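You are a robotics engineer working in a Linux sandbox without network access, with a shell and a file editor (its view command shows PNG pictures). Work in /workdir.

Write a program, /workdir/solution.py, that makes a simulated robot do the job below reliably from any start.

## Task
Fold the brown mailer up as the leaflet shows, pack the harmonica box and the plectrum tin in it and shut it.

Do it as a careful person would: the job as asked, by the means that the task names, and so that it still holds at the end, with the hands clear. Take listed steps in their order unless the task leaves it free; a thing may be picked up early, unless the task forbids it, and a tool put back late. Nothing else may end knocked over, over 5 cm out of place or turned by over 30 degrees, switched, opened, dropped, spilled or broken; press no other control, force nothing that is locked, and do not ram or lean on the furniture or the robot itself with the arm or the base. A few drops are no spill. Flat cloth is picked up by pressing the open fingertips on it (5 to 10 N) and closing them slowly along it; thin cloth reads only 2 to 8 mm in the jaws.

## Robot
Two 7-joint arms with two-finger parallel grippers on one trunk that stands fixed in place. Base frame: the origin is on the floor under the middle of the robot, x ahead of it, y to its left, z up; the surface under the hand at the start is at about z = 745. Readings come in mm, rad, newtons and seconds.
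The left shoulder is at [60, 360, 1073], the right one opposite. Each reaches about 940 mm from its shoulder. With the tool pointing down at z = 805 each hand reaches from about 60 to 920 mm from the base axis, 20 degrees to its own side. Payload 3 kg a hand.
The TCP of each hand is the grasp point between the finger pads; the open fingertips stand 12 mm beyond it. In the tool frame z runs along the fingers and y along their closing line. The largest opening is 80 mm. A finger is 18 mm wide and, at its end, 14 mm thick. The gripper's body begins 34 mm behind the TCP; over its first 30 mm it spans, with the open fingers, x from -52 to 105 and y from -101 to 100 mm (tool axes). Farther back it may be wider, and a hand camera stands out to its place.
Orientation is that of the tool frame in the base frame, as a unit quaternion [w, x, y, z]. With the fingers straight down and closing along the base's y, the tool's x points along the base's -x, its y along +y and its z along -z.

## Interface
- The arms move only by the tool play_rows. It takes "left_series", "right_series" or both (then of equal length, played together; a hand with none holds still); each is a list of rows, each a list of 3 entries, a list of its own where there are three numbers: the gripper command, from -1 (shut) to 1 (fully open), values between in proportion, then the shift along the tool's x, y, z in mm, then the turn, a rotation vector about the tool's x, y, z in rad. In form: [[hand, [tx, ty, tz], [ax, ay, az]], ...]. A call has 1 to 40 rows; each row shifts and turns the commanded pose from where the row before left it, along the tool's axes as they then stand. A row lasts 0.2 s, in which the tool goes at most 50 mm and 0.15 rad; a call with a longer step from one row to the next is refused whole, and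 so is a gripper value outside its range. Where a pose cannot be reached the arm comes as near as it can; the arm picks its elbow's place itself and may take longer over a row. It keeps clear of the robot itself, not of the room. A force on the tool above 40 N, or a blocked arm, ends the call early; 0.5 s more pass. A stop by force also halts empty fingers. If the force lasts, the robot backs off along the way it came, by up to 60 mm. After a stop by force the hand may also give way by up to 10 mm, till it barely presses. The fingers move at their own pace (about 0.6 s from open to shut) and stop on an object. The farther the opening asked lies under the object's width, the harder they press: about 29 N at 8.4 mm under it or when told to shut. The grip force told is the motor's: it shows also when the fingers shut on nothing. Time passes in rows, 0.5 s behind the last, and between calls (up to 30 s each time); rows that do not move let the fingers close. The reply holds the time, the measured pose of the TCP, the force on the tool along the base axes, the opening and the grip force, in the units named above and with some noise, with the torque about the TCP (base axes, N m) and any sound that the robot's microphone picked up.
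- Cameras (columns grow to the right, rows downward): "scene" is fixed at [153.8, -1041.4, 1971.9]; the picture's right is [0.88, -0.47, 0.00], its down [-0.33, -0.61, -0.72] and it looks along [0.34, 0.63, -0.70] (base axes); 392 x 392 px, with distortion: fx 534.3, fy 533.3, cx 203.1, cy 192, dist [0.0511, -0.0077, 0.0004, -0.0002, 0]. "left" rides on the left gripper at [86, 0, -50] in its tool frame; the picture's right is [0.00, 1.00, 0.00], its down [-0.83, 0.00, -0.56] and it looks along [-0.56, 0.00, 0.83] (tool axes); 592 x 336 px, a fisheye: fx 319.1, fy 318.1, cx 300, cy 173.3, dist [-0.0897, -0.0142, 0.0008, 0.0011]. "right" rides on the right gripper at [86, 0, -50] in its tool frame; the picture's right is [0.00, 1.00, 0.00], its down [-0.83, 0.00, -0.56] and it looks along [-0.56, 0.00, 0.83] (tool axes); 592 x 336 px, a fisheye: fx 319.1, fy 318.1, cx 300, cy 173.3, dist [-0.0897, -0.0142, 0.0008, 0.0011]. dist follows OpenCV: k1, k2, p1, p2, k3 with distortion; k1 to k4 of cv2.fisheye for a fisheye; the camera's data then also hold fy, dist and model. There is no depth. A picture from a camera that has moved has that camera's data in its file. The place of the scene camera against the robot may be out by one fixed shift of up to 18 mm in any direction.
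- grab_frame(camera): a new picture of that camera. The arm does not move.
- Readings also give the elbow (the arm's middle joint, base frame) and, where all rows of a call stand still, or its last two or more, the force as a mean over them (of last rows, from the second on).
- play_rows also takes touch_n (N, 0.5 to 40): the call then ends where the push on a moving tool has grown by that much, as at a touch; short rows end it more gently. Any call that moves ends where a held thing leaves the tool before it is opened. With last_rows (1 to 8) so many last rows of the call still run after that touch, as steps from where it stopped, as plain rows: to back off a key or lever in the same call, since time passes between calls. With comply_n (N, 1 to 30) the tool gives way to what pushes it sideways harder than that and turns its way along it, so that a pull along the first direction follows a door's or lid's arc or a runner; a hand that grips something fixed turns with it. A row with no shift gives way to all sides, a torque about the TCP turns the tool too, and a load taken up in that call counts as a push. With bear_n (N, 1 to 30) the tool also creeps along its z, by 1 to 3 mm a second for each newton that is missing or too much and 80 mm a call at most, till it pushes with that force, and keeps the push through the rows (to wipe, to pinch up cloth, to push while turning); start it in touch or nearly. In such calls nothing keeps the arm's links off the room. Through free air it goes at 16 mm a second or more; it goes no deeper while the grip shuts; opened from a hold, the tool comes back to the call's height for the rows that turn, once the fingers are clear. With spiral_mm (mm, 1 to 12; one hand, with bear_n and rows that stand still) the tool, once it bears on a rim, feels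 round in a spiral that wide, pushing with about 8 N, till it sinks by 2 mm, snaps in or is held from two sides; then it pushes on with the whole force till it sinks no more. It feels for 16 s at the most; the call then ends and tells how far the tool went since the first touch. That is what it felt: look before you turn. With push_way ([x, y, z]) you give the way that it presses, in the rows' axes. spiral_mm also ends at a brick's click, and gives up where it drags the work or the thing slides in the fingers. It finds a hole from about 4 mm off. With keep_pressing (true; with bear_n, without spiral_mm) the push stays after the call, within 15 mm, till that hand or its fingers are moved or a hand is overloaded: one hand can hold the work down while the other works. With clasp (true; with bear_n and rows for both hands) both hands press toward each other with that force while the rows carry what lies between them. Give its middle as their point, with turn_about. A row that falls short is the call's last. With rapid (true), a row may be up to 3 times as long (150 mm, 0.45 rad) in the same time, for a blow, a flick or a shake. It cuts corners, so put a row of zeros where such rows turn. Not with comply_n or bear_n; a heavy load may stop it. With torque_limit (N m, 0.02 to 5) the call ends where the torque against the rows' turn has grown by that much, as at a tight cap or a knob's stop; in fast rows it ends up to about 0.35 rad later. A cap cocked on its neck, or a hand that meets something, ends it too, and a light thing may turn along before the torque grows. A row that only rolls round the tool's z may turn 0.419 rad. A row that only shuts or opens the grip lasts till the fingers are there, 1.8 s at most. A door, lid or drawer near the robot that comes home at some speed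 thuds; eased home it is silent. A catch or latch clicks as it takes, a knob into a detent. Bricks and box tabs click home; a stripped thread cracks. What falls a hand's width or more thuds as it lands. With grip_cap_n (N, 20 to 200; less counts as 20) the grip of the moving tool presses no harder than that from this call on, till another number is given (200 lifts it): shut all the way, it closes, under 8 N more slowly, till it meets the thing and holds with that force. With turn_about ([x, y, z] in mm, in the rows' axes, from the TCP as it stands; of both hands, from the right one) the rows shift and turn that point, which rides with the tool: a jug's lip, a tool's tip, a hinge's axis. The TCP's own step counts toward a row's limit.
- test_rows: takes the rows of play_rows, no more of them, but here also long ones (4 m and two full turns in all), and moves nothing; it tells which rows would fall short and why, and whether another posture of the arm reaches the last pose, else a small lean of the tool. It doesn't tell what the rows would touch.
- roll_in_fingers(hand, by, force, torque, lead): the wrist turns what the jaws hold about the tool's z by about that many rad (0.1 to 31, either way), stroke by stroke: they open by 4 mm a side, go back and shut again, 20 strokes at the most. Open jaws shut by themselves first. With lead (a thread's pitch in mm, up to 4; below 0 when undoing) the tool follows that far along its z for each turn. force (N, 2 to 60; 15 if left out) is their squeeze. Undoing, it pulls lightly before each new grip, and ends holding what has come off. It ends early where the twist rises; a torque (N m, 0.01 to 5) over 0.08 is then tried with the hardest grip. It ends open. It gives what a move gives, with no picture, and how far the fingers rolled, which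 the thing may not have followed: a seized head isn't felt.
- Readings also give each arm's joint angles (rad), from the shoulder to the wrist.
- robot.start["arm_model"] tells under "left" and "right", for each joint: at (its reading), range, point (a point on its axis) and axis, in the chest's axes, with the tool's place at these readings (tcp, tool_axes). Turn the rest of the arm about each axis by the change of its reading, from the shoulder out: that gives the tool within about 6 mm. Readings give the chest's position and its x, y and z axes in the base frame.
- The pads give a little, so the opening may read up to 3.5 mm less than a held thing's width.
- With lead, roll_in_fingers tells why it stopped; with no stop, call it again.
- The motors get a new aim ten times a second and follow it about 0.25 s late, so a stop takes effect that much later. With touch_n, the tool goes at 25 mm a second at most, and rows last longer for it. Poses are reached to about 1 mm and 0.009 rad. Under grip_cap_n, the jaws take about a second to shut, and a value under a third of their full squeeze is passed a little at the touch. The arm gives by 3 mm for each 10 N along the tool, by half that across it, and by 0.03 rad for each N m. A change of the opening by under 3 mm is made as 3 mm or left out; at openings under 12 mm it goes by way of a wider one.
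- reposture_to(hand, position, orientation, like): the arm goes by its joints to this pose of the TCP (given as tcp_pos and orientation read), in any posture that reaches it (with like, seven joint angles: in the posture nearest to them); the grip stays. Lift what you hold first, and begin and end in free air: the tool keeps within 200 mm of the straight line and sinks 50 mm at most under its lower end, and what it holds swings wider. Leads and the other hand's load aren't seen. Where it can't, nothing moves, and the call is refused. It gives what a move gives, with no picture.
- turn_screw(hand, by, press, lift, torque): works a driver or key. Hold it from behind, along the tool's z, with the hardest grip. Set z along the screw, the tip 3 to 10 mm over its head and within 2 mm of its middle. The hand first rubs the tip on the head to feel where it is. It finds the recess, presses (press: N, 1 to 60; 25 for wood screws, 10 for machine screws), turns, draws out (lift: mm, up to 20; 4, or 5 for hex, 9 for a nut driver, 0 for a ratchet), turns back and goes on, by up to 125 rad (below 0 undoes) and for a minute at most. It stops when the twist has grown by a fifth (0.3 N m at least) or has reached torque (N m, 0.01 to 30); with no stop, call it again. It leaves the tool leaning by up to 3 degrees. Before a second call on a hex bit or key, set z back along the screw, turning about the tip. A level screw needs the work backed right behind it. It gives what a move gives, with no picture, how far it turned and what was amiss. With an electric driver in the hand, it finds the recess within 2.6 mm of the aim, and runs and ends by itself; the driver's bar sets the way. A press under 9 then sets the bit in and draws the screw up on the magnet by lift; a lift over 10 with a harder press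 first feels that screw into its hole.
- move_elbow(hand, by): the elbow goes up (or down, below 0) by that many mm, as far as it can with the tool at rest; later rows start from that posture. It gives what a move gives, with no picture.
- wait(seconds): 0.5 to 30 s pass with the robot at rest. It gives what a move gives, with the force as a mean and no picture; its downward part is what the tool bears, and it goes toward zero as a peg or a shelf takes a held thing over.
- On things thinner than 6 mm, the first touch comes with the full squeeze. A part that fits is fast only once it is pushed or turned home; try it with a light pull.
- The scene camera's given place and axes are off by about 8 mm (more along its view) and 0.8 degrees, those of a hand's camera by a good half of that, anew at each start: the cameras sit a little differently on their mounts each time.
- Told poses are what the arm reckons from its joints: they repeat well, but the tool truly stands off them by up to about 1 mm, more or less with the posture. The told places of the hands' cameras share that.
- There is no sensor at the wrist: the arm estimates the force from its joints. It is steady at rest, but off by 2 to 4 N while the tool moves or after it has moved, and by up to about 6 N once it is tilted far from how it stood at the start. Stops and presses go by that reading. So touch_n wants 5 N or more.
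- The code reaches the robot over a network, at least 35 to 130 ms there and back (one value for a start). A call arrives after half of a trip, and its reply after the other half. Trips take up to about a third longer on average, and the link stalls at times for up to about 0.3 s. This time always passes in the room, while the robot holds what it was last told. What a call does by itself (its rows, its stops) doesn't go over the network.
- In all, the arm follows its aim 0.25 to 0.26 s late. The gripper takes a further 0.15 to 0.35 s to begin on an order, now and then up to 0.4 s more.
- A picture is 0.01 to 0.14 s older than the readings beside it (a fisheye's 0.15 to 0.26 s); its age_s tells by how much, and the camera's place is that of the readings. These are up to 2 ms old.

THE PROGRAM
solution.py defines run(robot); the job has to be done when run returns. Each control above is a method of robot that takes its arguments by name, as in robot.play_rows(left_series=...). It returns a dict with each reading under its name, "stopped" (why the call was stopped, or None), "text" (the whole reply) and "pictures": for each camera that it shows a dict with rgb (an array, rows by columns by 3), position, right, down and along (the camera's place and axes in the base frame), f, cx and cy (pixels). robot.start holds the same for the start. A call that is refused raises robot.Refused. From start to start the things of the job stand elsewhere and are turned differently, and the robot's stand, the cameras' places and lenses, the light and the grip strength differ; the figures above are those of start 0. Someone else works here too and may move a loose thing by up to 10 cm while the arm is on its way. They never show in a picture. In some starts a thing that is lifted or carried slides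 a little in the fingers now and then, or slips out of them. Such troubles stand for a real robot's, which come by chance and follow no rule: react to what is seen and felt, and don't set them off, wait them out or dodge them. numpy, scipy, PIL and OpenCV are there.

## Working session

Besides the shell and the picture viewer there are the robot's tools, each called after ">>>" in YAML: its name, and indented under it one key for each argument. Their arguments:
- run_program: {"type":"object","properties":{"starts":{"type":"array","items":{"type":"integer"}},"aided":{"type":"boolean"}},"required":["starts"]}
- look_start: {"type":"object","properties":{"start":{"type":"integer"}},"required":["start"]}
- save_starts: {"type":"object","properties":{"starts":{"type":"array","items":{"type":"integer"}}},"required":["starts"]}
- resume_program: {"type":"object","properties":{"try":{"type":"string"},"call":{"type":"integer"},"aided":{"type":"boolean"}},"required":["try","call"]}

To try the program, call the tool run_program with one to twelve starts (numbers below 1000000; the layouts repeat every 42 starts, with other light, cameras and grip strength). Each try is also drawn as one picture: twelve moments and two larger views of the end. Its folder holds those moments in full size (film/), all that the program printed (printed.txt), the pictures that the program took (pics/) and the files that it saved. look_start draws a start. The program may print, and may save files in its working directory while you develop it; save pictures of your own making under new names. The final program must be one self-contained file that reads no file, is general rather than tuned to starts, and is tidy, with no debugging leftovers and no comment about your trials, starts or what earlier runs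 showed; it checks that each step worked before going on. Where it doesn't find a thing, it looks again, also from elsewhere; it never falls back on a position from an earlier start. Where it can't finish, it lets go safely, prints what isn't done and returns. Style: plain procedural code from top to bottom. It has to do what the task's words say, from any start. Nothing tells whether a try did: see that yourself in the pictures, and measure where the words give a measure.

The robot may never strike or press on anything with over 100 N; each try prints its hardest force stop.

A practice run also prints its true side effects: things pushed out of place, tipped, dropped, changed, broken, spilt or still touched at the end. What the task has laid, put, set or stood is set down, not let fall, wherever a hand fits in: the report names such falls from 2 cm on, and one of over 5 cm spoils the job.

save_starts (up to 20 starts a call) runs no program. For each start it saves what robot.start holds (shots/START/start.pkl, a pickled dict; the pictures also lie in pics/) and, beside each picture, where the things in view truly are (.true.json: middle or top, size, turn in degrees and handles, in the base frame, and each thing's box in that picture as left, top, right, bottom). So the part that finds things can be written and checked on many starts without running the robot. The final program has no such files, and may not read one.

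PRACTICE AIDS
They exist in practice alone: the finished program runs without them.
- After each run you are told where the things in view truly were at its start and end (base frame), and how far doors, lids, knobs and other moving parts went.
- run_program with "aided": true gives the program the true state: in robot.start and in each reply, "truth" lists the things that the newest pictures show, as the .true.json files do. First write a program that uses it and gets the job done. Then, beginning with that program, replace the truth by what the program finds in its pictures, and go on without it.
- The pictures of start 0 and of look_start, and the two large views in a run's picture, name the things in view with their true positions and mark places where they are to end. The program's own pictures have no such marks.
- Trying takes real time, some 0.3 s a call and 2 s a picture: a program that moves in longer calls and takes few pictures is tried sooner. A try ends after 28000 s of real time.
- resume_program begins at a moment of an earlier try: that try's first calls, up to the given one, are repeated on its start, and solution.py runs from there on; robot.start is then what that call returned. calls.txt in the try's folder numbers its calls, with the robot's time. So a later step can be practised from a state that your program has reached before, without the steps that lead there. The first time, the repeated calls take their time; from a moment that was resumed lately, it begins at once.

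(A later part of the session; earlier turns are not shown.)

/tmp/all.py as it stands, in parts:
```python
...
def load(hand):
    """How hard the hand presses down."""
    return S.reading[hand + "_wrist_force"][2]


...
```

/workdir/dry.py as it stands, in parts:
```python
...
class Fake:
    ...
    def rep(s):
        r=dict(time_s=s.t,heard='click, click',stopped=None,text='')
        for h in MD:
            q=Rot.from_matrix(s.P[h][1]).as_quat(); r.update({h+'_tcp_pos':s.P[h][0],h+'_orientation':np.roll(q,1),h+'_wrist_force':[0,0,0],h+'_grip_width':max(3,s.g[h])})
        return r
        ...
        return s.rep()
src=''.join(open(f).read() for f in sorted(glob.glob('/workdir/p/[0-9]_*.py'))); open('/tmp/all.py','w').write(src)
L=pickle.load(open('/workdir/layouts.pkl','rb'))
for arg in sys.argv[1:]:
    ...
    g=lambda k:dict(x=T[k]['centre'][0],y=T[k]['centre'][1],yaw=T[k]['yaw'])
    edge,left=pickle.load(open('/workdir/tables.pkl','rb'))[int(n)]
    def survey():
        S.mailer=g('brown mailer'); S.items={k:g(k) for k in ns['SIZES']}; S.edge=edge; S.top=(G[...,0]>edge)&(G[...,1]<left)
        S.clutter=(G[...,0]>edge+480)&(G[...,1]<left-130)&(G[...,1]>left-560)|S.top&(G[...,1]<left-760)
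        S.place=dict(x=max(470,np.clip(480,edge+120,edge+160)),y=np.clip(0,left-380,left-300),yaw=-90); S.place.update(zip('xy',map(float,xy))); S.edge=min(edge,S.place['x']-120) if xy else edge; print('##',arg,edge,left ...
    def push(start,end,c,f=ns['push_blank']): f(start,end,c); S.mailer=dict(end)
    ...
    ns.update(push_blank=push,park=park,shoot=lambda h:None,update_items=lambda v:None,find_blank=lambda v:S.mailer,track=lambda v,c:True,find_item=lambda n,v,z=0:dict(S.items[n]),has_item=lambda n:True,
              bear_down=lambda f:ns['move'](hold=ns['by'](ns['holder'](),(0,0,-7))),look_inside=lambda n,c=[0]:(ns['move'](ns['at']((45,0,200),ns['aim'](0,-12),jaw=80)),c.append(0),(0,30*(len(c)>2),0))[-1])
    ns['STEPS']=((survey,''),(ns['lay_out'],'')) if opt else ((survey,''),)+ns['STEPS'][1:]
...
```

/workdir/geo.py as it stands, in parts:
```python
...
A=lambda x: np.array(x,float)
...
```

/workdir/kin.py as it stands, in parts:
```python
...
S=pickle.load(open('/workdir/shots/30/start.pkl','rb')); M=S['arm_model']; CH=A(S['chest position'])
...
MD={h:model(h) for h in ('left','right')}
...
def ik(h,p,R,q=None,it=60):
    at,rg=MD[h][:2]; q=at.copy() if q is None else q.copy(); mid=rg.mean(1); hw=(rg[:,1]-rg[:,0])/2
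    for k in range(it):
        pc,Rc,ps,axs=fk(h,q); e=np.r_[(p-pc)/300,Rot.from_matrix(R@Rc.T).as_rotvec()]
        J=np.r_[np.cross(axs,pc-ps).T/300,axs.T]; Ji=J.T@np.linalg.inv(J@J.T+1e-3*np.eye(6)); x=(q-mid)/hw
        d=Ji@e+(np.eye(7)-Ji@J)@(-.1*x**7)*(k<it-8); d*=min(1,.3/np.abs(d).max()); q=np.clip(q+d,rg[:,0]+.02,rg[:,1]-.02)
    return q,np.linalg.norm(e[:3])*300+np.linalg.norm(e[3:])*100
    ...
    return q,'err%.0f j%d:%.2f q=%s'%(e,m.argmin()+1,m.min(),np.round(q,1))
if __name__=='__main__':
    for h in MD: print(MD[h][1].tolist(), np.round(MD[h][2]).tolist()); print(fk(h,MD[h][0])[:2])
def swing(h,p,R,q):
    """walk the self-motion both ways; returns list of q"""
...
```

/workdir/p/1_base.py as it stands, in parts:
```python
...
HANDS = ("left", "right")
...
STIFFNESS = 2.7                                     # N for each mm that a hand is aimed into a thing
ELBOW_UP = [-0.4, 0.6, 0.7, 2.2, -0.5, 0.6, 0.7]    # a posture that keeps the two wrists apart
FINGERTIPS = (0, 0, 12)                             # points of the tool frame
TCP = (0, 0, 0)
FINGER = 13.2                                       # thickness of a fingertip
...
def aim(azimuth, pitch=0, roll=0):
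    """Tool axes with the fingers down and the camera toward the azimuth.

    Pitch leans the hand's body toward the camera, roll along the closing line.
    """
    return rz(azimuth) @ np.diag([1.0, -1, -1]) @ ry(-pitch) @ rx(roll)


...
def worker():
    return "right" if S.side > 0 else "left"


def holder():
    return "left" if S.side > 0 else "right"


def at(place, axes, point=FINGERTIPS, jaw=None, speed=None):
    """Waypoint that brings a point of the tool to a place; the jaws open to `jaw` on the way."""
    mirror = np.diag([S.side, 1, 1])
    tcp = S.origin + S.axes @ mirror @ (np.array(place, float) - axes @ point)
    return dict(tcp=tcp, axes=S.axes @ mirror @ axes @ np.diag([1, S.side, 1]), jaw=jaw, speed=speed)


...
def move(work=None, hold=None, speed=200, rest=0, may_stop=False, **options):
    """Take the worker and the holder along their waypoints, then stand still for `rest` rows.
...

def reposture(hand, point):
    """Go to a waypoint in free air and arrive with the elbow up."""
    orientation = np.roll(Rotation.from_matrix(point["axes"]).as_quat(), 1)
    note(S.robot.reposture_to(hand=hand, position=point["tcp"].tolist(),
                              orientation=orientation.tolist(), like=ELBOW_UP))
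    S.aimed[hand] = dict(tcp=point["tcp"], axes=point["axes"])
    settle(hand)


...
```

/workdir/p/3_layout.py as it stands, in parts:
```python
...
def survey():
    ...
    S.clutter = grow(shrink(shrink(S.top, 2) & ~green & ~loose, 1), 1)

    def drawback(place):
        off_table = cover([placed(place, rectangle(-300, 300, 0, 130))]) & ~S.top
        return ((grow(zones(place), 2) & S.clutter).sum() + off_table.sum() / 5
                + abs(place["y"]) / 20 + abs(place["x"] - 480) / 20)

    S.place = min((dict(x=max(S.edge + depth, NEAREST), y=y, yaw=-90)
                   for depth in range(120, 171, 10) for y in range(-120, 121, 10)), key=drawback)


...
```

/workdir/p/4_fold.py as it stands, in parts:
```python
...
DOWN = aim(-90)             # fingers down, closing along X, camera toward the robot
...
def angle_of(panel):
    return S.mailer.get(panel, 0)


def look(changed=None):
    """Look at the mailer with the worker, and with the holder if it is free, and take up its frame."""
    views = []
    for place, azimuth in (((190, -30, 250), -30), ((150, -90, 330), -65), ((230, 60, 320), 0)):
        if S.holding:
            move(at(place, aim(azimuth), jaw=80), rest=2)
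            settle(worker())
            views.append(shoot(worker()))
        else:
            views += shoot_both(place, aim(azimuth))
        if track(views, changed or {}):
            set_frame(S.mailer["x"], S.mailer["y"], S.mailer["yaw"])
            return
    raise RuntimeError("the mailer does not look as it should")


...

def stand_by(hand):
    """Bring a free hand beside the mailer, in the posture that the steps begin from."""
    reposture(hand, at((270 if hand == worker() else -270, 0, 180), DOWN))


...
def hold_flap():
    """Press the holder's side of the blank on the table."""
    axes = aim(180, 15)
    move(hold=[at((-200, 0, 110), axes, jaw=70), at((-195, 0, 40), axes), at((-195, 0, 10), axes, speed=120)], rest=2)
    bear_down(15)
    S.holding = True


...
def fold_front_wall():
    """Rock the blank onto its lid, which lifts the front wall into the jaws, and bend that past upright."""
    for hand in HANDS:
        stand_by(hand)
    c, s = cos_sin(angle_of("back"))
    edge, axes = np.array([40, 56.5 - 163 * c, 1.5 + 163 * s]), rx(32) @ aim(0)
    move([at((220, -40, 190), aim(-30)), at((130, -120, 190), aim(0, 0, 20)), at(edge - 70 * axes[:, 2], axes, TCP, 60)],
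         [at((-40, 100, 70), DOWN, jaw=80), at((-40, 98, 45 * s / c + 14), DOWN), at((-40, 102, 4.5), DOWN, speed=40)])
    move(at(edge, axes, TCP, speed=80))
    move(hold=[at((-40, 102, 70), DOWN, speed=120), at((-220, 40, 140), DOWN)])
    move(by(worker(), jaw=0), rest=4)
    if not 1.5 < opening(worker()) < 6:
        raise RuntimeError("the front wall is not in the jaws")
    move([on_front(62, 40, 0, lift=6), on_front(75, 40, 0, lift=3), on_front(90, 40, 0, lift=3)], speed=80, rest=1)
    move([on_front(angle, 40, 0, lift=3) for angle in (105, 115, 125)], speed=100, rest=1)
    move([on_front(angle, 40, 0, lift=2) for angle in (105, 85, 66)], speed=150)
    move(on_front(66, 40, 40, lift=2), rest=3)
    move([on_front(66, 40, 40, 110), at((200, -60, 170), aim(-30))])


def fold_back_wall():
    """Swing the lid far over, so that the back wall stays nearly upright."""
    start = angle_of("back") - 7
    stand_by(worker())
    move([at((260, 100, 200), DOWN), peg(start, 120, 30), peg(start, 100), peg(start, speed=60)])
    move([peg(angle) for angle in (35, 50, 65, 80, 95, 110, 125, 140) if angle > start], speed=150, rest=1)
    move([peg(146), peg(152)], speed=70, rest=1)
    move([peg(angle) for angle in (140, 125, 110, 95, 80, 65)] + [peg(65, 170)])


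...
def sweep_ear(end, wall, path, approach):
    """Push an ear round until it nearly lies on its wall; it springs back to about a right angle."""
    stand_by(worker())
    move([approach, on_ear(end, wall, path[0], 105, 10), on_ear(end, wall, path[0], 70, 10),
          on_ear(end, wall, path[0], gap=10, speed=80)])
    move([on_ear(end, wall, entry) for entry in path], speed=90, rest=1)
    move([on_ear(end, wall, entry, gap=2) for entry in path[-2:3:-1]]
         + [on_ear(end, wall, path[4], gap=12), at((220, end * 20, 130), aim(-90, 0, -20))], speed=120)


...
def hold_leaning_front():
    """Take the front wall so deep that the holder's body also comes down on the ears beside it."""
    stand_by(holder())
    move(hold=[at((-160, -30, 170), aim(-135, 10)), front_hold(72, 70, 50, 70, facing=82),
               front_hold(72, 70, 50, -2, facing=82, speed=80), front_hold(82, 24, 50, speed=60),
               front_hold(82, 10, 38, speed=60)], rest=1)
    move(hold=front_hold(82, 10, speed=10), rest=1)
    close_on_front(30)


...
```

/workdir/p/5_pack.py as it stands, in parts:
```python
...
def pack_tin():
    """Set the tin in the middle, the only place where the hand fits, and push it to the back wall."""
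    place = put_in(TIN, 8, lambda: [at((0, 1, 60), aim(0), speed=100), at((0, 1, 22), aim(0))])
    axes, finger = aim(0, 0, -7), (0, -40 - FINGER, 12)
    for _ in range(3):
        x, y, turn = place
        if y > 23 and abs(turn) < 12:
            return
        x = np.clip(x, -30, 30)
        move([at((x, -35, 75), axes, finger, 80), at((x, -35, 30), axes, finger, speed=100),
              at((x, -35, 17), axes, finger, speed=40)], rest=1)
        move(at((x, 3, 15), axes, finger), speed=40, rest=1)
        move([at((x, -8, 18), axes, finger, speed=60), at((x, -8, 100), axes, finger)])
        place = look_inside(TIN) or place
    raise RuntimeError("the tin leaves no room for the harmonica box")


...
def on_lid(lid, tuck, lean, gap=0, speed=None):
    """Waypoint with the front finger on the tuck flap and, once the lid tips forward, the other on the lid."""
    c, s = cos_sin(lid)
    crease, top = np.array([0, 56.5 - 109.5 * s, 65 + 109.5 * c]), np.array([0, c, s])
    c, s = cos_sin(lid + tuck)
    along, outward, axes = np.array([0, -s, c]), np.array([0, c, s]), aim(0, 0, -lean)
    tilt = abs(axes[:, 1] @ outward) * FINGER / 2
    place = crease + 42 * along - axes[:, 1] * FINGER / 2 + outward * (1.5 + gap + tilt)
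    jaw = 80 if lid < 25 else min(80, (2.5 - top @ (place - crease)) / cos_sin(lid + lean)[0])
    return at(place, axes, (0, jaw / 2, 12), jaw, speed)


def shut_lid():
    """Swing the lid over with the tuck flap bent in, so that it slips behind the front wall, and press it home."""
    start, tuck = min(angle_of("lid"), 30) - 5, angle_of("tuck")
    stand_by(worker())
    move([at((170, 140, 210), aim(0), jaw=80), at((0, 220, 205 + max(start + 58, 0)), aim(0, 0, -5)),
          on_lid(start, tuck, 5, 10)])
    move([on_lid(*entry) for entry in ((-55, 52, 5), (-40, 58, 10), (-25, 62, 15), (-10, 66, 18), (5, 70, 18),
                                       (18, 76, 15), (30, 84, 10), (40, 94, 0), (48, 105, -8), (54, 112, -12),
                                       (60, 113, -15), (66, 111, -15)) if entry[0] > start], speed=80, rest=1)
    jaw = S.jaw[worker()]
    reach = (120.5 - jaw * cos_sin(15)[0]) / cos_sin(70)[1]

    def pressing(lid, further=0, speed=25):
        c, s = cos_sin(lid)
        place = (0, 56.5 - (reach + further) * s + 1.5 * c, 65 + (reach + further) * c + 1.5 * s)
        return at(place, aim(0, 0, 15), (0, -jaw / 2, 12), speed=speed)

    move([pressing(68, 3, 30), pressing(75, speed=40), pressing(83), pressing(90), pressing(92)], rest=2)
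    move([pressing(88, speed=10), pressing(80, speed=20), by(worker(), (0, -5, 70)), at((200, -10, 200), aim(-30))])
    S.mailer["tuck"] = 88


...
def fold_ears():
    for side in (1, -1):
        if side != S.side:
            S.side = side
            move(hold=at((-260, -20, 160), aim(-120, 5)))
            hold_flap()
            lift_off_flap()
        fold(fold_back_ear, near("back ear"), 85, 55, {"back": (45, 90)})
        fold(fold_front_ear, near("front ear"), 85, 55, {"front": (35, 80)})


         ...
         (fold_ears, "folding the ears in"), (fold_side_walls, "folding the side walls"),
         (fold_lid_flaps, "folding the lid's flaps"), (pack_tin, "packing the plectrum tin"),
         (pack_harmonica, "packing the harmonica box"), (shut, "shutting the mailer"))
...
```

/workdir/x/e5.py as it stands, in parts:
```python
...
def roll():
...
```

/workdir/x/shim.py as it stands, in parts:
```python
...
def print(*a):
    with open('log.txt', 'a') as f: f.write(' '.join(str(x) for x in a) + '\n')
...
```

```bash
cd /workdir; cat > /tmp/post.py <<'E'
import sys; sys.path.insert(0,'/workdir')
from kin import *
import glob
np.set_printoptions(suppress=True,precision=1,linewidth=200)
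for d in ('028','029'):
    for r in sorted(glob.glob('/workdir/runs/%s*'%d))[:1]:
        rec=pickle.load(open(r+'/rec.pkl','rb'))
        for e in rec:
            k=[x for x in e['r'] if 'joint' in x]
            print('%-14s'%e['say'][:14], *[np.array(e['r'][x]) for x in k], np.round(e['r']['right_elbow']))
E
python3 /tmp/post.py
```

```text
tipped         [ 0.   0.2  0.3  2.4 -0.1  0.5  0.4] [-0.7 -0.5  1.7  2.8 -0.5  0.1  0. ] [ 4.7 -1.7] [ 3.3 -4.2] [ -13. -199. 1347.]
in             [ 0.   0.2  0.3  2.4 -0.1  0.5  0.4] [-1.1 -0.7  2.1  2.7 -0.5 -0.1  0.1] [ 3.5 -4.5] [  23. -126. 1298.]
grip           [ 0.   0.2  0.3  2.4 -0.1  0.5  0.4] [-1.1 -0.7  2.   2.7 -0.5 -0.2  0.1] [ 3.5 -4.5] [  20. -125. 1296.]
F90            [ 0.   0.2  0.3  2.4 -0.1  0.5  0.4] [-2.  -0.4  2.8  2.5  0.3  0.3 -1. ] [ 3.7 -2.6] [ 166. -204. 1340.]
F125           [ 0.   0.2  0.3  2.4 -0.1  0.5  0.4] [-2.1 -0.7  2.6  2.   0.7  1.2 -1.4] [ 3.7 -2.3] [ 214. -156. 1276.]
open           [ 0.   0.2  0.3  2.4 -0.1  0.5  0.4] [-1.3 -0.6  2.5  2.5  1.  -0.  -1.2] [ 3.7 -4.2] [  56. -122. 1296.]
F off          [ 0.   0.2  0.3  2.4 -0.1  0.5  0.4] [-0.6 -0.5  1.2  2.7  0.7  0.8 -1.1] [ 3.5 -3. ] [ -10. -222. 1361.]
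hold           [-0.2  0.5  0.5  2.6  0.3  0.1 -1.7] [-2.4 -1.   2.4  1.6  1.9  1.5 -0.8] [ 3.1 -4.4] [ 315. -195. 1193.]
under          [-0.2  0.5  0.5  2.6  0.3  0.1 -1.7] [-2.3 -1.   2.4  1.6  1.9  1.4 -0.7] [ 2.8 -3. ] [ 308. -180. 1185.]
to 110         [-0.2  0.5  0.5  2.6  0.3  0.1 -1.7] [-1.6  0.   2.1  2.5  1.6  0.9 -0.8] [ 2.8 -2.8] [ 133. -336. 1390.]
to 140         [-0.2  0.5  0.5  2.6  0.3  0.1 -1.7] [-1.5  0.1  2.3  2.6  1.6  0.4 -0.6] [ 2.6 -3. ] [ 117. -317. 1392.]
to 146         [-0.2  0.5  0.5  2.6  0.3  0.1 -1.7] [-1.5 -0.   2.4  2.6  1.5  0.3 -0.5] [ 2.4 -3.1] [ 111. -292. 1388.]
to 152         [-0.2  0.5  0.5  2.6  0.3  0.1 -1.7] [-1.4 -0.1  2.4  2.6  1.5  0.3 -0.4] [ 2.4 -3.1] [ 103. -263. 1382.]
B off          [-0.2  0.5  0.5  2.6  0.3  0.1 -1.7] [-2.1 -0.5  2.1  2.1  1.6  1.5 -0.8] [ 2.8 -2.8] [ 220. -236. 1329.]
behind         [-0.2  0.5  0.5  2.6  0.3  0.1 -1.7] [-2.  -0.7  2.4  2.2  1.3  1.1 -2.2] [ 4.2 -1.4] [ 221. -168. 1282.]
ear 30         [-0.2  0.5  0.5  2.6  0.3  0.1 -1.7] [-2.  -0.6  2.4  2.4  1.5  1.  -1.9] [ 3.8 -1.7] [ 197. -179. 1308.]
ear 60         [-0.2  0.5  0.5  2.6  0.3  0.1 -1.7] [-1.8 -0.5  2.4  2.4  1.8  0.8 -1.5] [ 3.5 -2.1] [ 171. -174. 1317.]
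ear 90         [-0.2  0.5  0.5  2.6  0.3  0.1 -1.7] [-1.9 -0.5  2.4  2.4  1.8  0.8 -1.2] [ 3.1 -2.4] [ 174. -177. 1318.]
ear 120        [-0.2  0.5  0.5  2.6  0.3  0.1 -1.7] [-1.9 -0.5  2.5  2.3  1.9  0.8 -0.9] [ 3.  -2.8] [ 179. -174. 1314.]
ear 135        [-0.2  0.5  0.5  2.6  0.3  0.1 -1.7] [-1.8 -0.6  2.4  2.3  2.   0.8 -0.8] [ 3.  -3.5] [ 167. -159. 1307.]
ear 150        [-0.2  0.5  0.5  2.6  0.3  0.1 -1.7] [-1.8 -0.6  2.4  2.3  2.2  0.7 -0.7] [ 3.  -3.7] [ 161. -148. 1300.]
ear 165        [-0.2  0.5  0.5  2.6  0.3  0.1 -1.7] [-1.8 -0.6  2.5  2.2  2.3  0.6 -0.7] [ 3.  -3.7] [ 164. -142. 1293.]
ear off        [-0.2  0.5  0.5  2.6  0.3  0.1 -1.7] [-1.5 -0.1  1.8  2.6  0.9  0.6 -0.5] [ 2.6 -3.1] [ 134. -291. 1384.]
before         [-0.2  0.5  0.5  2.6  0.3  0.1 -1.7] [-1.2 -0.6  2.1  2.6  2.4  0.5 -0.4] [ 3.1 -2.4] [  47. -124. 1298.]
ear 30         [-0.2  0.5  0.5  2.6  0.3  0.1 -1.7] [-1.4 -0.6  2.2  2.5  2.1  0.6 -0.3] [ 2.6 -4. ] [  97. -145. 1316.]
ear 60         [-0.2  0.5  0.5  2.6  0.3  0.1 -1.7] [-1.5 -0.6  2.2  2.5  1.8  0.9 -0.4] [ 2.4 -3.3] [ 120. -144. 1310.]
ear 90         [-0.2  0.5  0.5  2.6  0.3  0.1 -1.7] [-1.5 -0.6  2.2  2.4  1.7  0.9 -0.4] [ 2.4 -3.3] [ 122. -138. 1305.]
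ear 120        [-0.2  0.5  0.5  2.6  0.3  0.1 -1.7] [-1.5 -0.7  2.2  2.3  1.7  0.8 -0.3] [ 2.3 -3.3] [ 111. -126. 1295.]
ear 135        [-0.2  0.5  0.5  2.6  0.3  0.1 -1.7] [-1.5 -0.7  2.2  2.3  1.6  0.8 -0.1] [ 2.1 -3.5] [ 103. -117. 1287.]
ear 150        [-0.2  0.5  0.5  2.6  0.3  0.1 -1.7] [-1.4 -0.7  2.2  2.3  1.5  0.8 -0.1] [ 2.1 -3.5] [  96. -113. 1283.]
ear 165        [-0.2  0.5  0.5  2.6  0.3  0.1 -1.7] [-1.4 -0.7  2.2  2.3  1.5  0.8 -0.1] [ 2.1 -3.5] [  93. -110. 1280.]
ear off        [-0.2  0.5  0.5  2.6  0.3  0.1 -1.7] [-1.  -0.3  1.4  2.7  1.2  0.7 -0.6] [ 2.6 -3.1] [  85. -243. 1377.]
hold           [-0.3 -0.1  0.5  2.7  0.1  0.5  0.1] [-1.9 -0.6  2.4  2.5  1.5  0.6 -2.3] [ 4.4 -1.2] [ 185. -167. 1305.]
stopped behind [-0.4  0.6  0.5  2.3  0.4  0.7 -1.9] [-1.9 -0.6  2.4  2.5  1.5  0.6 -2.3] [ 2.6 -4.4] [ 185. -167. 1305.]
behind         [-0.3  0.6  0.6  2.2  0.4  0.6 -1.8] [-1.9 -0.6  2.4  2.5  1.5  0.6 -2.3] [ 2.8 -4.2] [ 185. -167. 1305.]
ear 60         [-0.3  0.5  0.8  2.4  1.1  0.2 -1.4] [-1.9 -0.6  2.4  2.5  1.5  0.6 -2.3] [ 4.  -3.5] [ 185. -167. 1305.]
ear 120        [-0.2  0.6  0.8  2.3  1.4  0.3 -0.9] [-1.9 -0.6  2.4  2.5  1.5  0.6 -2.3] [ 4.7 -3. ] [ 185. -166. 1305.]
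ear 155        [-0.1  0.6  0.7  2.1  2.2  0.1 -1.3] [-1.9 -0.6  2.4  2.5  1.5  0.6 -2.3] [ 2.6 -4.2] [ 185. -166. 1304.]
ear off        [-0.3  0.1  0.6  2.6  0.7  0.5 -0.3] [-1.9 -0.6  2.4  2.5  1.5  0.6 -2.3] [ 3.3 -2.3] [ 184. -166. 1304.]
before         [ 0.6  0.3  0.1  2.5  2.9  0.2 -1.4] [-1.9 -0.6  2.4  2.5  1.5  0.6 -2.3] [ 3.8 -3.5] [ 184. -166. 1304.]
ear 60         [ 0.1  0.4  0.5  2.5  1.4  0.3 -0.4] [-1.9 -0.6  2.4  2.5  1.5  0.6 -2.3] [ 5.2 -2.4] [ 184. -166. 1304.]
ear 120        [ 0.3  0.4  0.4  2.4  1.1  0.3 -0.1] [-1.9 -0.6  2.4  2.5  1.5  0.6 -2.3] [ 5.2 -2.3] [ 184. -166. 1304.]
ear 150        [0.4 0.4 0.3 2.4 0.8 0.3 0.2] [-1.9 -0.6  2.4  2.5  1.5  0.6 -2.3] [ 5.2 -2.1] [ 184. -165. 1304.]
ear off        [-0.  -0.   0.3  2.7  0.8  0.5 -0.4] [-1.9 -0.6  2.4  2.5  1.5  0.6 -2.3] [ 3.1 -2.4] [ 184. -165. 1304.]
hold           [-0.   0.4  0.4  2.5  0.6  0.1 -1.9] [-1.2 -0.6  1.5  2.6  0.9  0.8 -0.4] [ 3.1 -4.4] [  65. -168. 1337.]
B up           [-0.   0.4  0.4  2.5  0.6  0.1 -1.9] [-1.9 -0.1  2.3  2.4  1.6  1.  -0.8] [ 2.8 -2.8] [ 149. -292. 1380.]
B off          [-0.   0.4  0.4  2.5  0.6  0.1 -1.9] [-2.1  0.2  2.3  2.7 -0.3  0.7  0.5] [ 1.7 -4.7] [ 103. -412. 1393.]
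grip           [ 0.3  0.4  0.5  2.7  0.5 -0.3 -1.4] [-2.   0.2  2.2  2.7 -0.3  0.6  0.4] [ 4.  -4.4] [ 118. -394. 1393.]
tilt           [-0.3  0.6  0.8  2.8  0.2 -0.4 -1.4] [-2.  -0.5  2.3  2.6  1.7  0.8 -1.2] [ 3.5 -4.2] [ 3.1 -2.4] [ 198. -213. 1330.]
under          [-0.3  0.6  0.8  2.8  0.2 -0.4 -1.4] [-2.  -0.5  2.3  2.5  1.7  0.8 -1.2] [ 3.1 -2.4] [ 198. -201. 1323.]
down           [ 0.2  0.4  0.5  2.6  0.5  0.1 -1.4] [-2.  -0.5  2.3  2.5  1.7  0.8 -1.2] [ 3.5 -4. ] [ 198. -201. 1323.]
up 45          [ 0.2  0.4  0.5  2.6  0.5  0.  -1.4] [-1.9 -0.3  2.3  2.6  1.6  0.7 -1. ] [ 3.  -2.6] [ 164. -241. 1359.]
up 90          [ 0.2  0.4  0.5  2.6  0.5  0.  -1.4] [-1.8 -0.2  2.3  2.5  1.5  0.5 -0.7] [ 2.8 -2.8] [ 142. -248. 1369.]
over 45        [ 0.2  0.4  0.5  2.6  0.5  0.  -1.4] [-1.7 -0.3  2.3  2.5  1.5  0.6 -0.7] [ 2.6 -3. ] [ 142. -210. 1351.]
over 90        [ 0.2  0.4  0.5  2.6  0.5  0.  -1.4] [-1.7 -0.4  2.4  2.4  1.4  0.5 -0.5] [ 2.6 -3.1] [ 140. -177. 1331.]
over 120       [ 0.2  0.4  0.5  2.6  0.5  0.  -1.4] [-1.6 -0.5  2.4  2.4  1.3  0.5 -0.3] [ 2.4 -0.2] [ 130. -152. 1315.]
stopped over 1 [ 0.2  0.4  0.5  2.6  0.5  0.  -1.4] [-1.6 -0.5  2.4  2.4  1.3  0.5 -0.3] [ 2.4 -0.2] [ 130. -152. 1315.]
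```

```bash
cd /workdir; cat > post.py <<'E'
"""post.py step ... : which stand-by posture carries the right arm through a step at all work places"""
import sys,glob; sys.path.insert(0,'/workdir')
from kin import *
np.set_printoptions(suppress=True,precision=1,linewidth=200)
src=''.join(open(f).read() for f in sorted(glob.glob('/workdir/p/[0-9]_*.py')))
ns={}; exec(src,ns); S=ns['S']
class Rec:
    def __init__(s): s.P={}; s.path={h:[] for h in MD}; s.g={h:80 for h in MD}
    def rep(s):
        r=dict(heard='click click',stopped=None)
        for h in s.P: r.update({h+'_tcp_pos':s.P[h][0],h+'_orientation':np.roll(Rot.from_matrix(s.P[h][1]).as_quat(),1),h+'_wrist_force':[0,0,0],h+'_grip_width':max(3,s.g[h])})
        return r
    def reposture_to(s,hand,position,orientation,like):
        s.P[hand]=(A(position),Rot.from_quat(np.roll(orientation,-1)).as_matrix()); return s.rep()
    def play_rows(s,**k):
        for h in MD:
            for g,d,a in k.get(h+'_series',[]):
                p,R=s.P[h]; s.P[h]=(p+R@A(d),R@Rot.from_rotvec(a).as_matrix()); s.g[h]=round(40*g+40)
                if not s.path[h] or np.linalg.norm(s.path[h][-1][0]-s.P[h][0])>25 or np.abs(s.path[h][-1][1]-s.P[h][1]).max()>.1: s.path[h].append(s.P[h])
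        return s.rep()
def path_of(step):
    rb=Rec(); S.side=1; ns['set_frame'](0,0,-90)
    for h,x in (('right',270),('left',-270)):
        w=ns['at']((x,0,180),ns['DOWN']); rb.P[h]=(w['tcp'],w['axes'])
    rb.start=rb.rep(); ns['begin'](rb); ns['set_frame'](0,0,-90); S.mailer=dict(x=0,y=0,yaw=-90,back=22,front=61,lid=-54 if 'shut' in step else 0,tuck=53)
    ns['bear_down']=lambda f:None; ns['track']=lambda *a:True; ns['shoot']=lambda h:None
    hand='left' if step.startswith('hold') else 'right'; p0=rb.P[hand]
    for f in step.split('+'): ns[f]()
    return hand,[p0]+rb.path[hand]
places=[(470,-90),(470,0),(470,90),(540,-90),(540,90),(600,-30),(600,30)]
if __name__=='__main__':
  for step in sys.argv[1:]:
    hand,path=path_of(step); print('##',step,len(path)); rg=MD[hand][1]
    q0=ik(hand,path[0][0]+[520,0,0],path[0][1],A(ns['ELBOW_UP']))[0]; sw=swing(hand,path[0][0]+[520,0,0],path[0][1],q0)
    for like in sw[4::max(1,len(sw)//7)]:
        out=[]
        for x,y in places:
            q=ik(hand,path[0][0]+[x,y,0],path[0][1],like)[0]; worst=(9,0,0); err=0
            for i,(p,R) in enumerate(path):
                q,e=ik(hand,p+[x,y,0],R,q,12); m=np.minimum(q-rg[:,0],rg[:,1]-q); worst=min(worst,(m.min(),m.argmin()+1,i)); err=max(err,e)
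                if err>60: break
            out.append('%-12s'%(('e%d '%err if err>3 else '')+'j%d:%.2f@%d'%(worst[1],worst[0],worst[2]) if worst[0]<.15 or err>3 else 'ok'))
        print(like,*out)
E
python3 post.py fold_front_wall fold_back_wall shut_lid > /tmp/d1.txt & python3 post.py fold_back_ear fold_front_ear > /tmp/d2.txt; wait; cat /tmp/d1.txt /tmp/d2.txt
```

```text
## fold_front_wall 41
[-1.5 -1.6  1.4  2.4  1.5  1.7 -0.7] e5 j4:0.02@11 ok           ok           ok           ok           ok           ok          
[-1.4 -0.7  1.5  2.4  0.9  1.  -0.5] e22 j4:0.02@11 ok           ok           j3:0.06@20   ok           ok           ok          
[-1.1 -0.1  1.3  2.5  0.1  0.7  0.1] e75 j3:0.02@21 j4:0.11@11   ok           e11 j3:0.02@20 e6 j3:0.02@20 e44 j3:0.02@19 e11 j3:0.02@20
[-0.2 -0.   0.4  2.5  0.   0.7  0.2] e97 j4:0.02@10 e11 j3:0.02@20 ok           e50 j3:0.02@20 ok           ok           ok          
[ 0.8 -0.  -0.6  2.5 -0.   0.7  0.2] e47 j4:0.02@10 j4:0.12@11   ok           j4:0.12@11   ok           ok           ok          
[ 1.6 -0.2 -1.4  2.5 -0.3  0.7  0.4] e73 j4:0.02@11 ok           ok           e67 j6:0.02@20 e52 j1:0.02@15 j1:0.12@25   e31 j1:0.02@25
[ 1.8 -0.9 -1.5  2.4 -1.   1.1  0.9] j4:0.02@11   ok           e20 j1:0.02@15 ok           e52 j1:0.02@24 j1:0.12@25   e30 j1:0.02@25
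## fold_back_wall 45
[-1.5 -1.6  1.4  2.4  1.5  1.7 -0.7] ok           ok           ok           ok           ok           e45 j1:0.03@11 e92 j4:0.02@15
[-1.4 -0.7  1.5  2.4  0.9  1.  -0.5] ok           ok           ok           ok           ok           e53 j1:0.02@11 e100 j4:0.02@15
[-1.1 -0.1  1.3  2.5  0.1  0.7  0.1] j4:0.10@30   ok           ok           ok           ok           e662 j4:0.02@15 e22 j2:0.10@12
[-0.2 -0.   0.4  2.5  0.   0.7  0.2] ok           ok           ok           ok           ok           e468 j4:0.02@15 e23 j2:0.12@13
[ 0.8 -0.  -0.6  2.5 -0.   0.7  0.2] ok           ok           ok           ok           ok           e12 j2:0.25@13 e24 j2:0.20@14
[ 1.6 -0.2 -1.4  2.5 -0.3  0.7  0.4] j4:0.09@30   ok           ok           ok           e62 j1:0.02@13 e107 j1:0.02@11 e317 j4:0.02@12
[ 1.8 -0.9 -1.5  2.4 -1.   1.1  0.9] j4:0.10@30   j2:0.11@12   e29 j1:0.02@30 j2:0.10@12   e60 j1:0.02@13 e95 j1:0.02@11 e318 j4:0.02@12
## shut_lid 37
[-1.5 -1.6  1.4  2.4  1.5  1.7 -0.7] ok           ok           ok           ok           e143 j4:0.02@22 e46 j3:0.02@19 e76 j3:0.26@16
[-1.4 -0.7  1.5  2.4  0.9  1.  -0.5] ok           ok           ok           ok           e142 j4:0.02@22 e45 j3:0.02@19 e74 j3:0.12@16
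[-1.1 -0.1  1.3  2.5  0.1  0.7  0.1] ok           ok           ok           ok           e137 j4:0.02@22 e45 j4:0.13@15 e74 j4:0.28@14
[-0.2 -0.   0.4  2.5  0.   0.7  0.2] ok           ok           ok           ok           e136 j4:0.02@22 e45 j4:0.16@15 e72 j4:0.27@15
[ 0.8 -0.  -0.6  2.5 -0.   0.7  0.2] ok           ok           ok           ok           e136 j4:0.02@22 e45 j4:0.17@15 e69 j4:0.20@14
[ 1.6 -0.2 -1.4  2.5 -0.3  0.7  0.4] j1:0.13@16   e81 j1:0.02@16 ok           e64 j1:0.02@16 e69 j1:0.02@13 e106 j1:0.02@14 e94 j1:0.02@13
[ 1.8 -0.9 -1.5  2.4 -1.   1.1  0.9] ok           e69 j1:0.02@16 e143 j1:0.02@14 e55 j1:0.02@16 e64 j1:0.02@13 e104 j1:0.02@14 e92 j1:0.02@13
## fold_back_ear 40
[-1.5 -1.6  1.4  2.4  1.5  1.7 -0.7] ok           ok           ok           ok           ok           ok           ok          
[-1.4 -0.7  1.5  2.4  0.9  1.  -0.5] ok           ok           ok           ok           ok           ok           ok          
[-1.1 -0.1  1.3  2.5  0.1  0.7  0.1] e7 j6:0.02@28 e5 j6:0.02@28 j6:0.10@28   ok           ok           ok           ok          
[-0.2 -0.   0.4  2.5  0.   0.7  0.2] ok           ok           ok           ok           ok           ok           ok          
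[ 0.8 -0.  -0.6  2.5 -0.   0.7  0.2] ok           ok           ok           ok           ok           ok           ok          
[ 1.6 -0.2 -1.4  2.5 -0.3  0.7  0.4] j6:0.12@28   e23 j1:0.02@28 ok           ok           e225 j1:0.02@26 e15 j1:0.02@28 e164 j1:0.02@27
[ 1.8 -0.9 -1.5  2.4 -1.   1.1  0.9] j6:0.11@28   e48 j1:0.02@27 e44 j2:0.02@27 ok           e231 j1:0.02@26 e15 j1:0.02@28 e166 j1:0.02@27
## fold_front_ear 21
[-1.5 -1.6  1.4  2.4  1.5  1.7 -0.7] j4:0.11@4    j4:0.12@4    ok           ok           ok           ok           ok          
[-1.4 -0.7  1.5  2.4  0.9  1.  -0.5] j4:0.11@4    j4:0.13@4    ok           ok           ok           ok           ok          
[-1.1 -0.1  1.3  2.5  0.1  0.7  0.1] e53 j6:0.02@12 e4 j5:0.02@8 j5:0.02@7    e65 j6:0.02@11 j6:0.05@7    ok           ok          
[-0.2 -0.   0.4  2.5  0.   0.7  0.2] j4:0.08@4    j5:0.02@9    j5:0.02@7    ok           e94 j6:0.02@11 e69 j6:0.02@11 e3 j6:0.02@7
[ 0.8 -0.  -0.6  2.5 -0.   0.7  0.2] e56 j4:0.02@4 e64 j4:0.02@4 ok           ok           ok           ok           ok          
[ 1.6 -0.2 -1.4  2.5 -0.3  0.7  0.4] e49 j4:0.02@4 e58 j1:0.02@8 e67 j1:0.02@6 j6:0.03@9    e77 j1:0.02@6 e29 j1:0.02@8 e61 j1:0.02@6
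[ 1.8 -0.9 -1.5  2.4 -1.   1.1  0.9] j2:0.02@9    e74 j2:0.02@7 e87 j2:0.02@6 j7:0.02@7    e60 j2:0.02@7 e16 j2:0.02@9 e41 j2:0.02@7
```

```bash
cd /workdir; python3 - <<'E'
s=open('p/1_base.py').read()
s=s.replace("""ELBOW_UP = [-0.4, 0.6, 0.7, 2.2, -0.5, 0.6, 0.7]    # a posture that keeps the two wrists apart
""","""ELBOW_UP = [-0.4, 0.6, 0.7, 2.2, -0.5, 0.6, 0.7]    # a posture that keeps the two wrists apart
ELBOW_IN = [-1.4, -0.9, 1.5, 2.4, 1.0, 1.1, -0.5]   # one that lets the hand lean far outward
""")
s=s.replace('''def reposture(hand, point):
    """Go to a waypoint in free air and arrive with the elbow up."""''','''def reposture(hand, point, posture):
    """Go to a waypoint in free air and arrive in about that posture."""''').replace("like=ELBOW_UP))","like=posture))")
open('p/1_base.py','w').write(s)
s=open('p/3_layout.py').read()
s=s.replace("range(120, 171, 10) for y","range(90, 171, 10) for y")
open('p/3_layout.py','w').write(s)
s=open('p/4_fold.py').read()
s=s.replace('''def stand_by(hand):
    """Bring a free hand beside the mailer, in the posture that the steps begin from."""
    reposture(hand, at((270 if hand == worker() else -270, 0, 180), DOWN))''','''def stand_by(hand, posture=ELBOW_UP):
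    """Bring a free hand beside the mailer, in the posture that the next step needs."""
    reposture(hand, at((270 if hand == worker() else -270, 0, 180), DOWN), posture)''')
s=s.replace('''    for hand in HANDS:
        stand_by(hand)
''','''    stand_by(holder())
    stand_by(worker(), ELBOW_IN)
''')
s=s.replace('''    start = angle_of("back") - 7
    stand_by(worker())''','''    start = angle_of("back") - 7
    stand_by(worker())''')
s=s.replace('''right angle."""
    stand_by(worker())''','''right angle."""
    stand_by(worker(), ELBOW_IN)''')
s=s.replace('''    axes = aim(180, 15)
''','''    axes = aim(180, 15)
    stand_by(holder())
''')
open('p/4_fold.py','w').write(s)
s=open('p/5_pack.py').read()
s=s.replace("            move(hold=at((-260, -20, 160), aim(-120, 5)))\n","")
s=s.replace("jaw = 80 if lid < 25 else","jaw = np.interp(lid, [-25, 5], [20, 80]) if lid < 25 else")
s=s.replace("""    move([at((170, 140, 210), aim(0), jaw=80), at((0, 220, 205 + max(start + 58, 0)), aim(0, 0, -5)),
          on_lid(start, tuck, 5, 10)])
    move([on_lid(*entry) for entry in ((-55, 52, 5), (-40, 58, 10), (-25, 62, 15), (-10, 66, 18), (5, 70, 18),""","""    behind = on_lid(start, tuck, -5, 12)
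    above = dict(behind, tcp=behind["tcp"] + [0, 0, 50])
    move([at((150, 80, 240), aim(-20)), above, behind])
    move([on_lid(*entry) for entry in ((-55, 52, -5), (-40, 58, 3), (-25, 62, 10), (-10, 66, 15), (5, 70, 18),""")
open('p/5_pack.py','w').write(s)
s=open('dry.py').read()
s=s.replace("edge+120,edge+160","edge+90,edge+160").replace("S.place['x']-120","S.place['x']-90")
open('dry.py','w').write(s)
import pickle
T=pickle.load(open('tables.pkl','rb')); L=pickle.load(open('layouts.pkl','rb'))
for n in range(42):
    if T[n] is None:
        c=lambda k:L[n][k]['centre']
        def ok(e,l): return sum(max(0,lo-v,v-hi) for v,lo,hi in ((c('brown mailer')[0]-e,110,270),(c('brown mailer')[1]-l,-455,-265),(c('harmonica box')[0]-e,290,430),(c('harmonica box')[1]-l,-190,-65),(c('plectrum tin')[0]-e,240,460),(c('plectrum tin')[1]-l,-680,-510)))
        o=[(e,l) for e in range(280,481,50) for l in range(275,476,50) if ok(e,l)<1]; print(n,o); T[n]=o[len(o)//2]
pickle.dump(T,open('tables.pkl','wb'))
E
python3 dry.py 30 22 30:470:-50 2 > /tmp/d1.txt & python3 dry.py 26 27 36 30:570:30 > /tmp/d2.txt; wait; cat /tmp/d1.txt /tmp/d2.txt | grep -v -e park -e "The mailer is"
```

```text
1 [(280, 325), (280, 375), (330, 325), (330, 375)]
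3 [(280, 475)]
5 [(330, 425), (380, 425)]
8 [(280, 375), (280, 425)]
10 [(330, 275), (330, 325), (330, 375), (380, 275), (380, 325), (380, 375), (430, 275), (430, 325), (430, 375)]
15 [(280, 325), (280, 375), (280, 425), (330, 325), (330, 375), (330, 425), (380, 325), (380, 375), (380, 425)]
16 []
## 30 280.0 375.0 [470, np.float64(0.0), -90]
  437s 
## 22 480.0 275.0 [np.float64(570.0), np.float64(-25.0), -90]
  419s 
## 30:470:-50 280.0 375.0 [470.0, -50.0, -90]
  437s fold_front_wall:914 rj4=0.07@12; latch_inner_wall-:1083 wrists=240.09@3; latch_inner_wall-:1084 wrists=241.81@0
## 2 430.0 375.0 [np.float64(520.0), np.float64(0.0), -90]
  403s pick:628 errr=-47.51@10; pick:637 errr=-70.64@1; pick:637 rj3=0.02@2; pick:638 rj3=0.02@0; pick:638 errr=-70.12@5; pick:639 rj3=0.02@0; pick:639 errr=-70.09@0; carry:650 rj3=0.02@0; carry:650 errr=-68.62@0
## 26 280 475 [470, np.int64(95), -90]
  434s start_back_wall:882 lj4=0.05@6; latch_inner_wall:1083 wrists=218.39@3; latch_inner_wall:1084 wrists=220.04@0; latch_inner_wall:1086 wrists=231.74@0; fold_wing:1122 rj2=0.02@14
## 27 380 475 [np.int64(480), np.int64(95), -90]
  416s latch_inner_wall:1083 wrists=226.05@3; latch_inner_wall:1084 wrists=227.72@0; latch_inner_wall:1086 wrists=239.56@0; fold_wing:1122 rj2=0.03@14
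## 36 430.0 425.0 [np.float64(520.0), np.float64(45.0), -90]
  419s 
## 30:570:30 280.0 375.0 [570.0, 30.0, -90]Traceback (most recent call last):
  File "<stdin>", line 54, in <module>
IndexError: list index out of range
```

```bash
cd /workdir; python3 - <<'E'
import pickle,numpy as np
T=pickle.load(open('tables.pkl','rb')); L=pickle.load(open('layouts.pkl','rb'))
T.update({1:(330,375),3:(280,475),5:(330,425),8:(280,425),10:(380,325),15:(330,375),16:(380,425),23:(330,325),32:(330,475),34:(330,325)}) if isinstance(T,dict) else None
pickle.dump(T,open('tables.pkl','wb'))
for n in range(42):
    o=''
    for k,sy in (('plectrum tin',-360),('harmonica box',360)):
        t=L[n][k]; d=np.array(t['centre'][:2])-[60,sy]
        if np.hypot(*d)>715: o+=' %s d=%.0f dir=%.0f yaw=%.0f'%(k[:4],np.hypot(*d),np.degrees(np.arctan2(d[1],d[0])),t['yaw'])
    if o: print(n,T[n],o)
print([int(L[n]['plectrum tin']['yaw']) for n in range(42)]); print([int(L[n]['harmonica box']['yaw']) for n in range(42)])
E
cat > post2.py <<'E'
import sys; sys.argv=['']; exec(open('/workdir/post.py').read().split("places=")[0])
class Rec2(Rec):
    def play_rows(s,**k):
        rows={h:k[h+'_series'] for h in MD if h+'_series' in k}
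        for i in range(len(next(iter(rows.values())))):
            for h in rows:
                g,d,a=rows[h][i]; p,R=s.P[h]; s.P[h]=(p+R@A(d),R@Rot.from_rotvec(a).as_matrix()); s.g[h]=round(40*g+40)
            if not s.path['left'] or any(np.linalg.norm(s.path[h][-1][0]-s.P[h][0])>25 or np.abs(s.path[h][-1][1]-s.P[h][1]).max()>.08 for h in MD):
                for h in MD: s.path[h].append(s.P[h])
        return s.rep()
Rec=Rec2
rb=Rec(); S.side=1; ns['set_frame'](0,0,-90)
for h,x in (('right',270),('left',-270)):
    w=ns['at']((x,0,180),ns['DOWN']); rb.P[h]=(w['tcp'],w['axes'])
rb.start=rb.rep(); ns['begin'](rb); ns['set_frame'](0,0,-90); P0=dict(rb.P)
for f in 'hold_leaning_front raise_side_wall roll_inner_wall latch_inner_wall'.split(): ns[f]()
print(len(rb.path['left']))
q0=ik('right',P0['right'][0]+[520,0,0],P0['right'][1],A(ns['ELBOW_UP']))[0]; likes=swing('right',P0['right'][0]+[520,0,0],P0['right'][1],q0); likes=likes[4::len(likes)//10][:8]
for l in likes: print(l)
for x,y in ((470,0),(470,95),(470,-95),(560,0)):
    W={}
    for h in MD:
        rg=MD[h][1]
        for j,like in enumerate(likes):
            q=ik(h,P0[h][0]+[x,y,0],P0[h][1],like)[0]; w=[]; mm=9; ee=0
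            for p,R in rb.path[h]:
                q,e=ik(h,p+[x,y,0],R,q,12); mm=min(mm,np.minimum(q-rg[:,0],rg[:,1]-q).min()); ee=max(ee,e); w.append(fk(h,q)[2][5])
            W[h,j]=(A(w),mm,ee)
    print(x,y,'worker across:',*['%.2f/%d'%W['right',j][1:] for j in range(len(likes))])
    for i in range(len(likes)): print('  holder %d %.2f/%-4d'%(i,*W['left',i][1:]),*['%4d'%np.linalg.norm(W['left',i][0]-W['right',j][0],axis=1).min() for j in range(len(likes))])
E
python3 post2.py
```

```text
2 (430.0, 375.0)  plec d=843 dir=11 yaw=26 harm d=746 dir=-9 yaw=63
4 (380.0, 325.0)  plec d=749 dir=17 yaw=85
9 (380.0, 425.0)  plec d=716 dir=20 yaw=136
10 (380, 325)  harm d=718 dir=-13 yaw=110
17 (430.0, 325.0)  plec d=769 dir=6 yaw=84 harm d=772 dir=-14 yaw=-96
22 (480.0, 275.0)  plec d=785 dir=-1 yaw=-116 harm d=760 dir=-15 yaw=38
27 (380, 475)  plec d=718 dir=16 yaw=-129
28 (380, 375)  plec d=725 dir=3 yaw=77
29 (430.0, 275.0)  plec d=738 dir=2 yaw=-89
31 (430.0, 375.0)  harm d=741 dir=-7 yaw=55
36 (430.0, 425.0)  harm d=752 dir=-3 yaw=17
37 (380.0, 375.0)  plec d=739 dir=9 yaw=-99 harm d=754 dir=-8 yaw=-166
39 (280.0, 325.0)  plec d=716 dir=10 yaw=1
40 (430.0, 275.0)  harm d=735 dir=-17 yaw=-25
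[176, 87, 26, -31, 85, -151, 65, -58, 69, 136, -81, 138, 63, 67, 20, -36, -157, 84, -59, 143, -145, -107, -116, 85, -114, -6, -106, -129, 77, -89, -165, -91, 63, -151, 84, -76, 130, -99, 74, 1, 82, 94]
[95, 70, 63, -69, -155, 127, 16, -2, -148, 2, 110, -70, -117, 172, -143, 51, -98, -96, -171, -55, 156, -46, 38, -40, -53, 65, 180, -4, -134, -139, -112, 55, -131, 28, 22, 118, 17, -166, -90, 41, -25, 47]
41
[-1.5 -1.6  1.4  2.4  1.5  1.7 -0.7]
[-1.4 -1.   1.5  2.4  1.1  1.2 -0.6]
[-1.3 -0.4  1.5  2.5  0.6  0.8 -0.2]
[-1.  -0.1  1.2  2.5  0.1  0.7  0.1]
[-0.4 -0.   0.6  2.5  0.   0.7  0.2]
[ 0.3 -0.  -0.1  2.5 -0.   0.7  0.2]
[ 0.9 -0.  -0.7  2.5 -0.   0.7  0.2]
[ 1.6 -0.1 -1.4  2.5 -0.2  0.7  0.3]
470 0 worker across: 0.41/0 0.41/0 0.31/0 0.33/0 0.33/0 0.33/0 0.32/0 0.02/76
  holder 0 0.42/0     130  131  191  189  187  174  146  248
  holder 1 0.41/0     129  130  190  188  185  173  144  247
  holder 2 0.32/0     126  127  187  185  182  170  141  244
  holder 3 0.15/0     226  228  289  287  285  273  245  333
  holder 4 0.21/0     213  215  277  275  273  260  231  326
  holder 5 0.21/0     162  163  224  222  219  207  178  279
  holder 6 0.29/0     122  124  183  181  179  166  138  240
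  holder 7 0.06/0     229  231  289  287  285  275  247  326
470 95 worker across: 0.45/0 0.46/0 0.43/0 0.31/0 0.38/0 0.39/0 0.40/0 0.41/0
  holder 0 0.29/0     122  123  126  179  171  165  148  139
  holder 1 0.29/0     120  121  124  176  168  162  146  136
  holder 2 0.19/0     187  188  191  244  236  230  214  204
  holder 3 0.21/0     175  176  179  232  224  218  202  192
  holder 4 0.19/0     130  131  134  187  179  173  156  147
  holder 5 0.16/0     103  104  107  160  152  146  130  120
  holder 6 0.02/111    96   98  101  153  145  139  123  113
  holder 7 0.23/0     246  247  251  298  292  287  273  263
470 -95 worker across: 0.40/0 0.40/0 0.31/0 0.34/0 0.33/0 0.33/0 0.02/35 0.08/0
  holder 0 0.57/0     137  138  207  205  201  180  224  258
  holder 1 0.56/0     137  138  206  205  200  180  223  257
  holder 2 0.40/0     136  137  205  204  199  179  222  256
  holder 3 0.46/0     210  212  285  284  280  262  321  321
  holder 4 0.20/0     210  213  286  285  281  262  322  324
  holder 5 0.27/0     200  202  276  275  270  250  303  320
  holder 6 0.25/0     165  166  237  236  231  211  258  287
  holder 7 0.46/0     152  153  223  221  217  196  241  273
560 0 worker across: 0.46/0 0.49/0 0.56/0 0.57/0 0.58/0 0.61/0 0.63/0 0.64/0
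  holder 0 0.57/0     127  127  129  210  185  172  155  147
  holder 1 0.66/0     126  127  129  210  184  172  154  146
  holder 2 0.44/0     125  126  128  209  183  171  153  146
  holder 3 0.57/0     226  227  230  307  287  275  259  250
  holder 4 0.44/0     217  218  221  302  279  267  250  241
  holder 5 0.43/0     186  187  189  271  247  234  217  208
  holder 6 0.56/0     152  153  155  236  211  199  181  173
  holder 7 0.57/0     137  138  140  221  196  183  166  158
```

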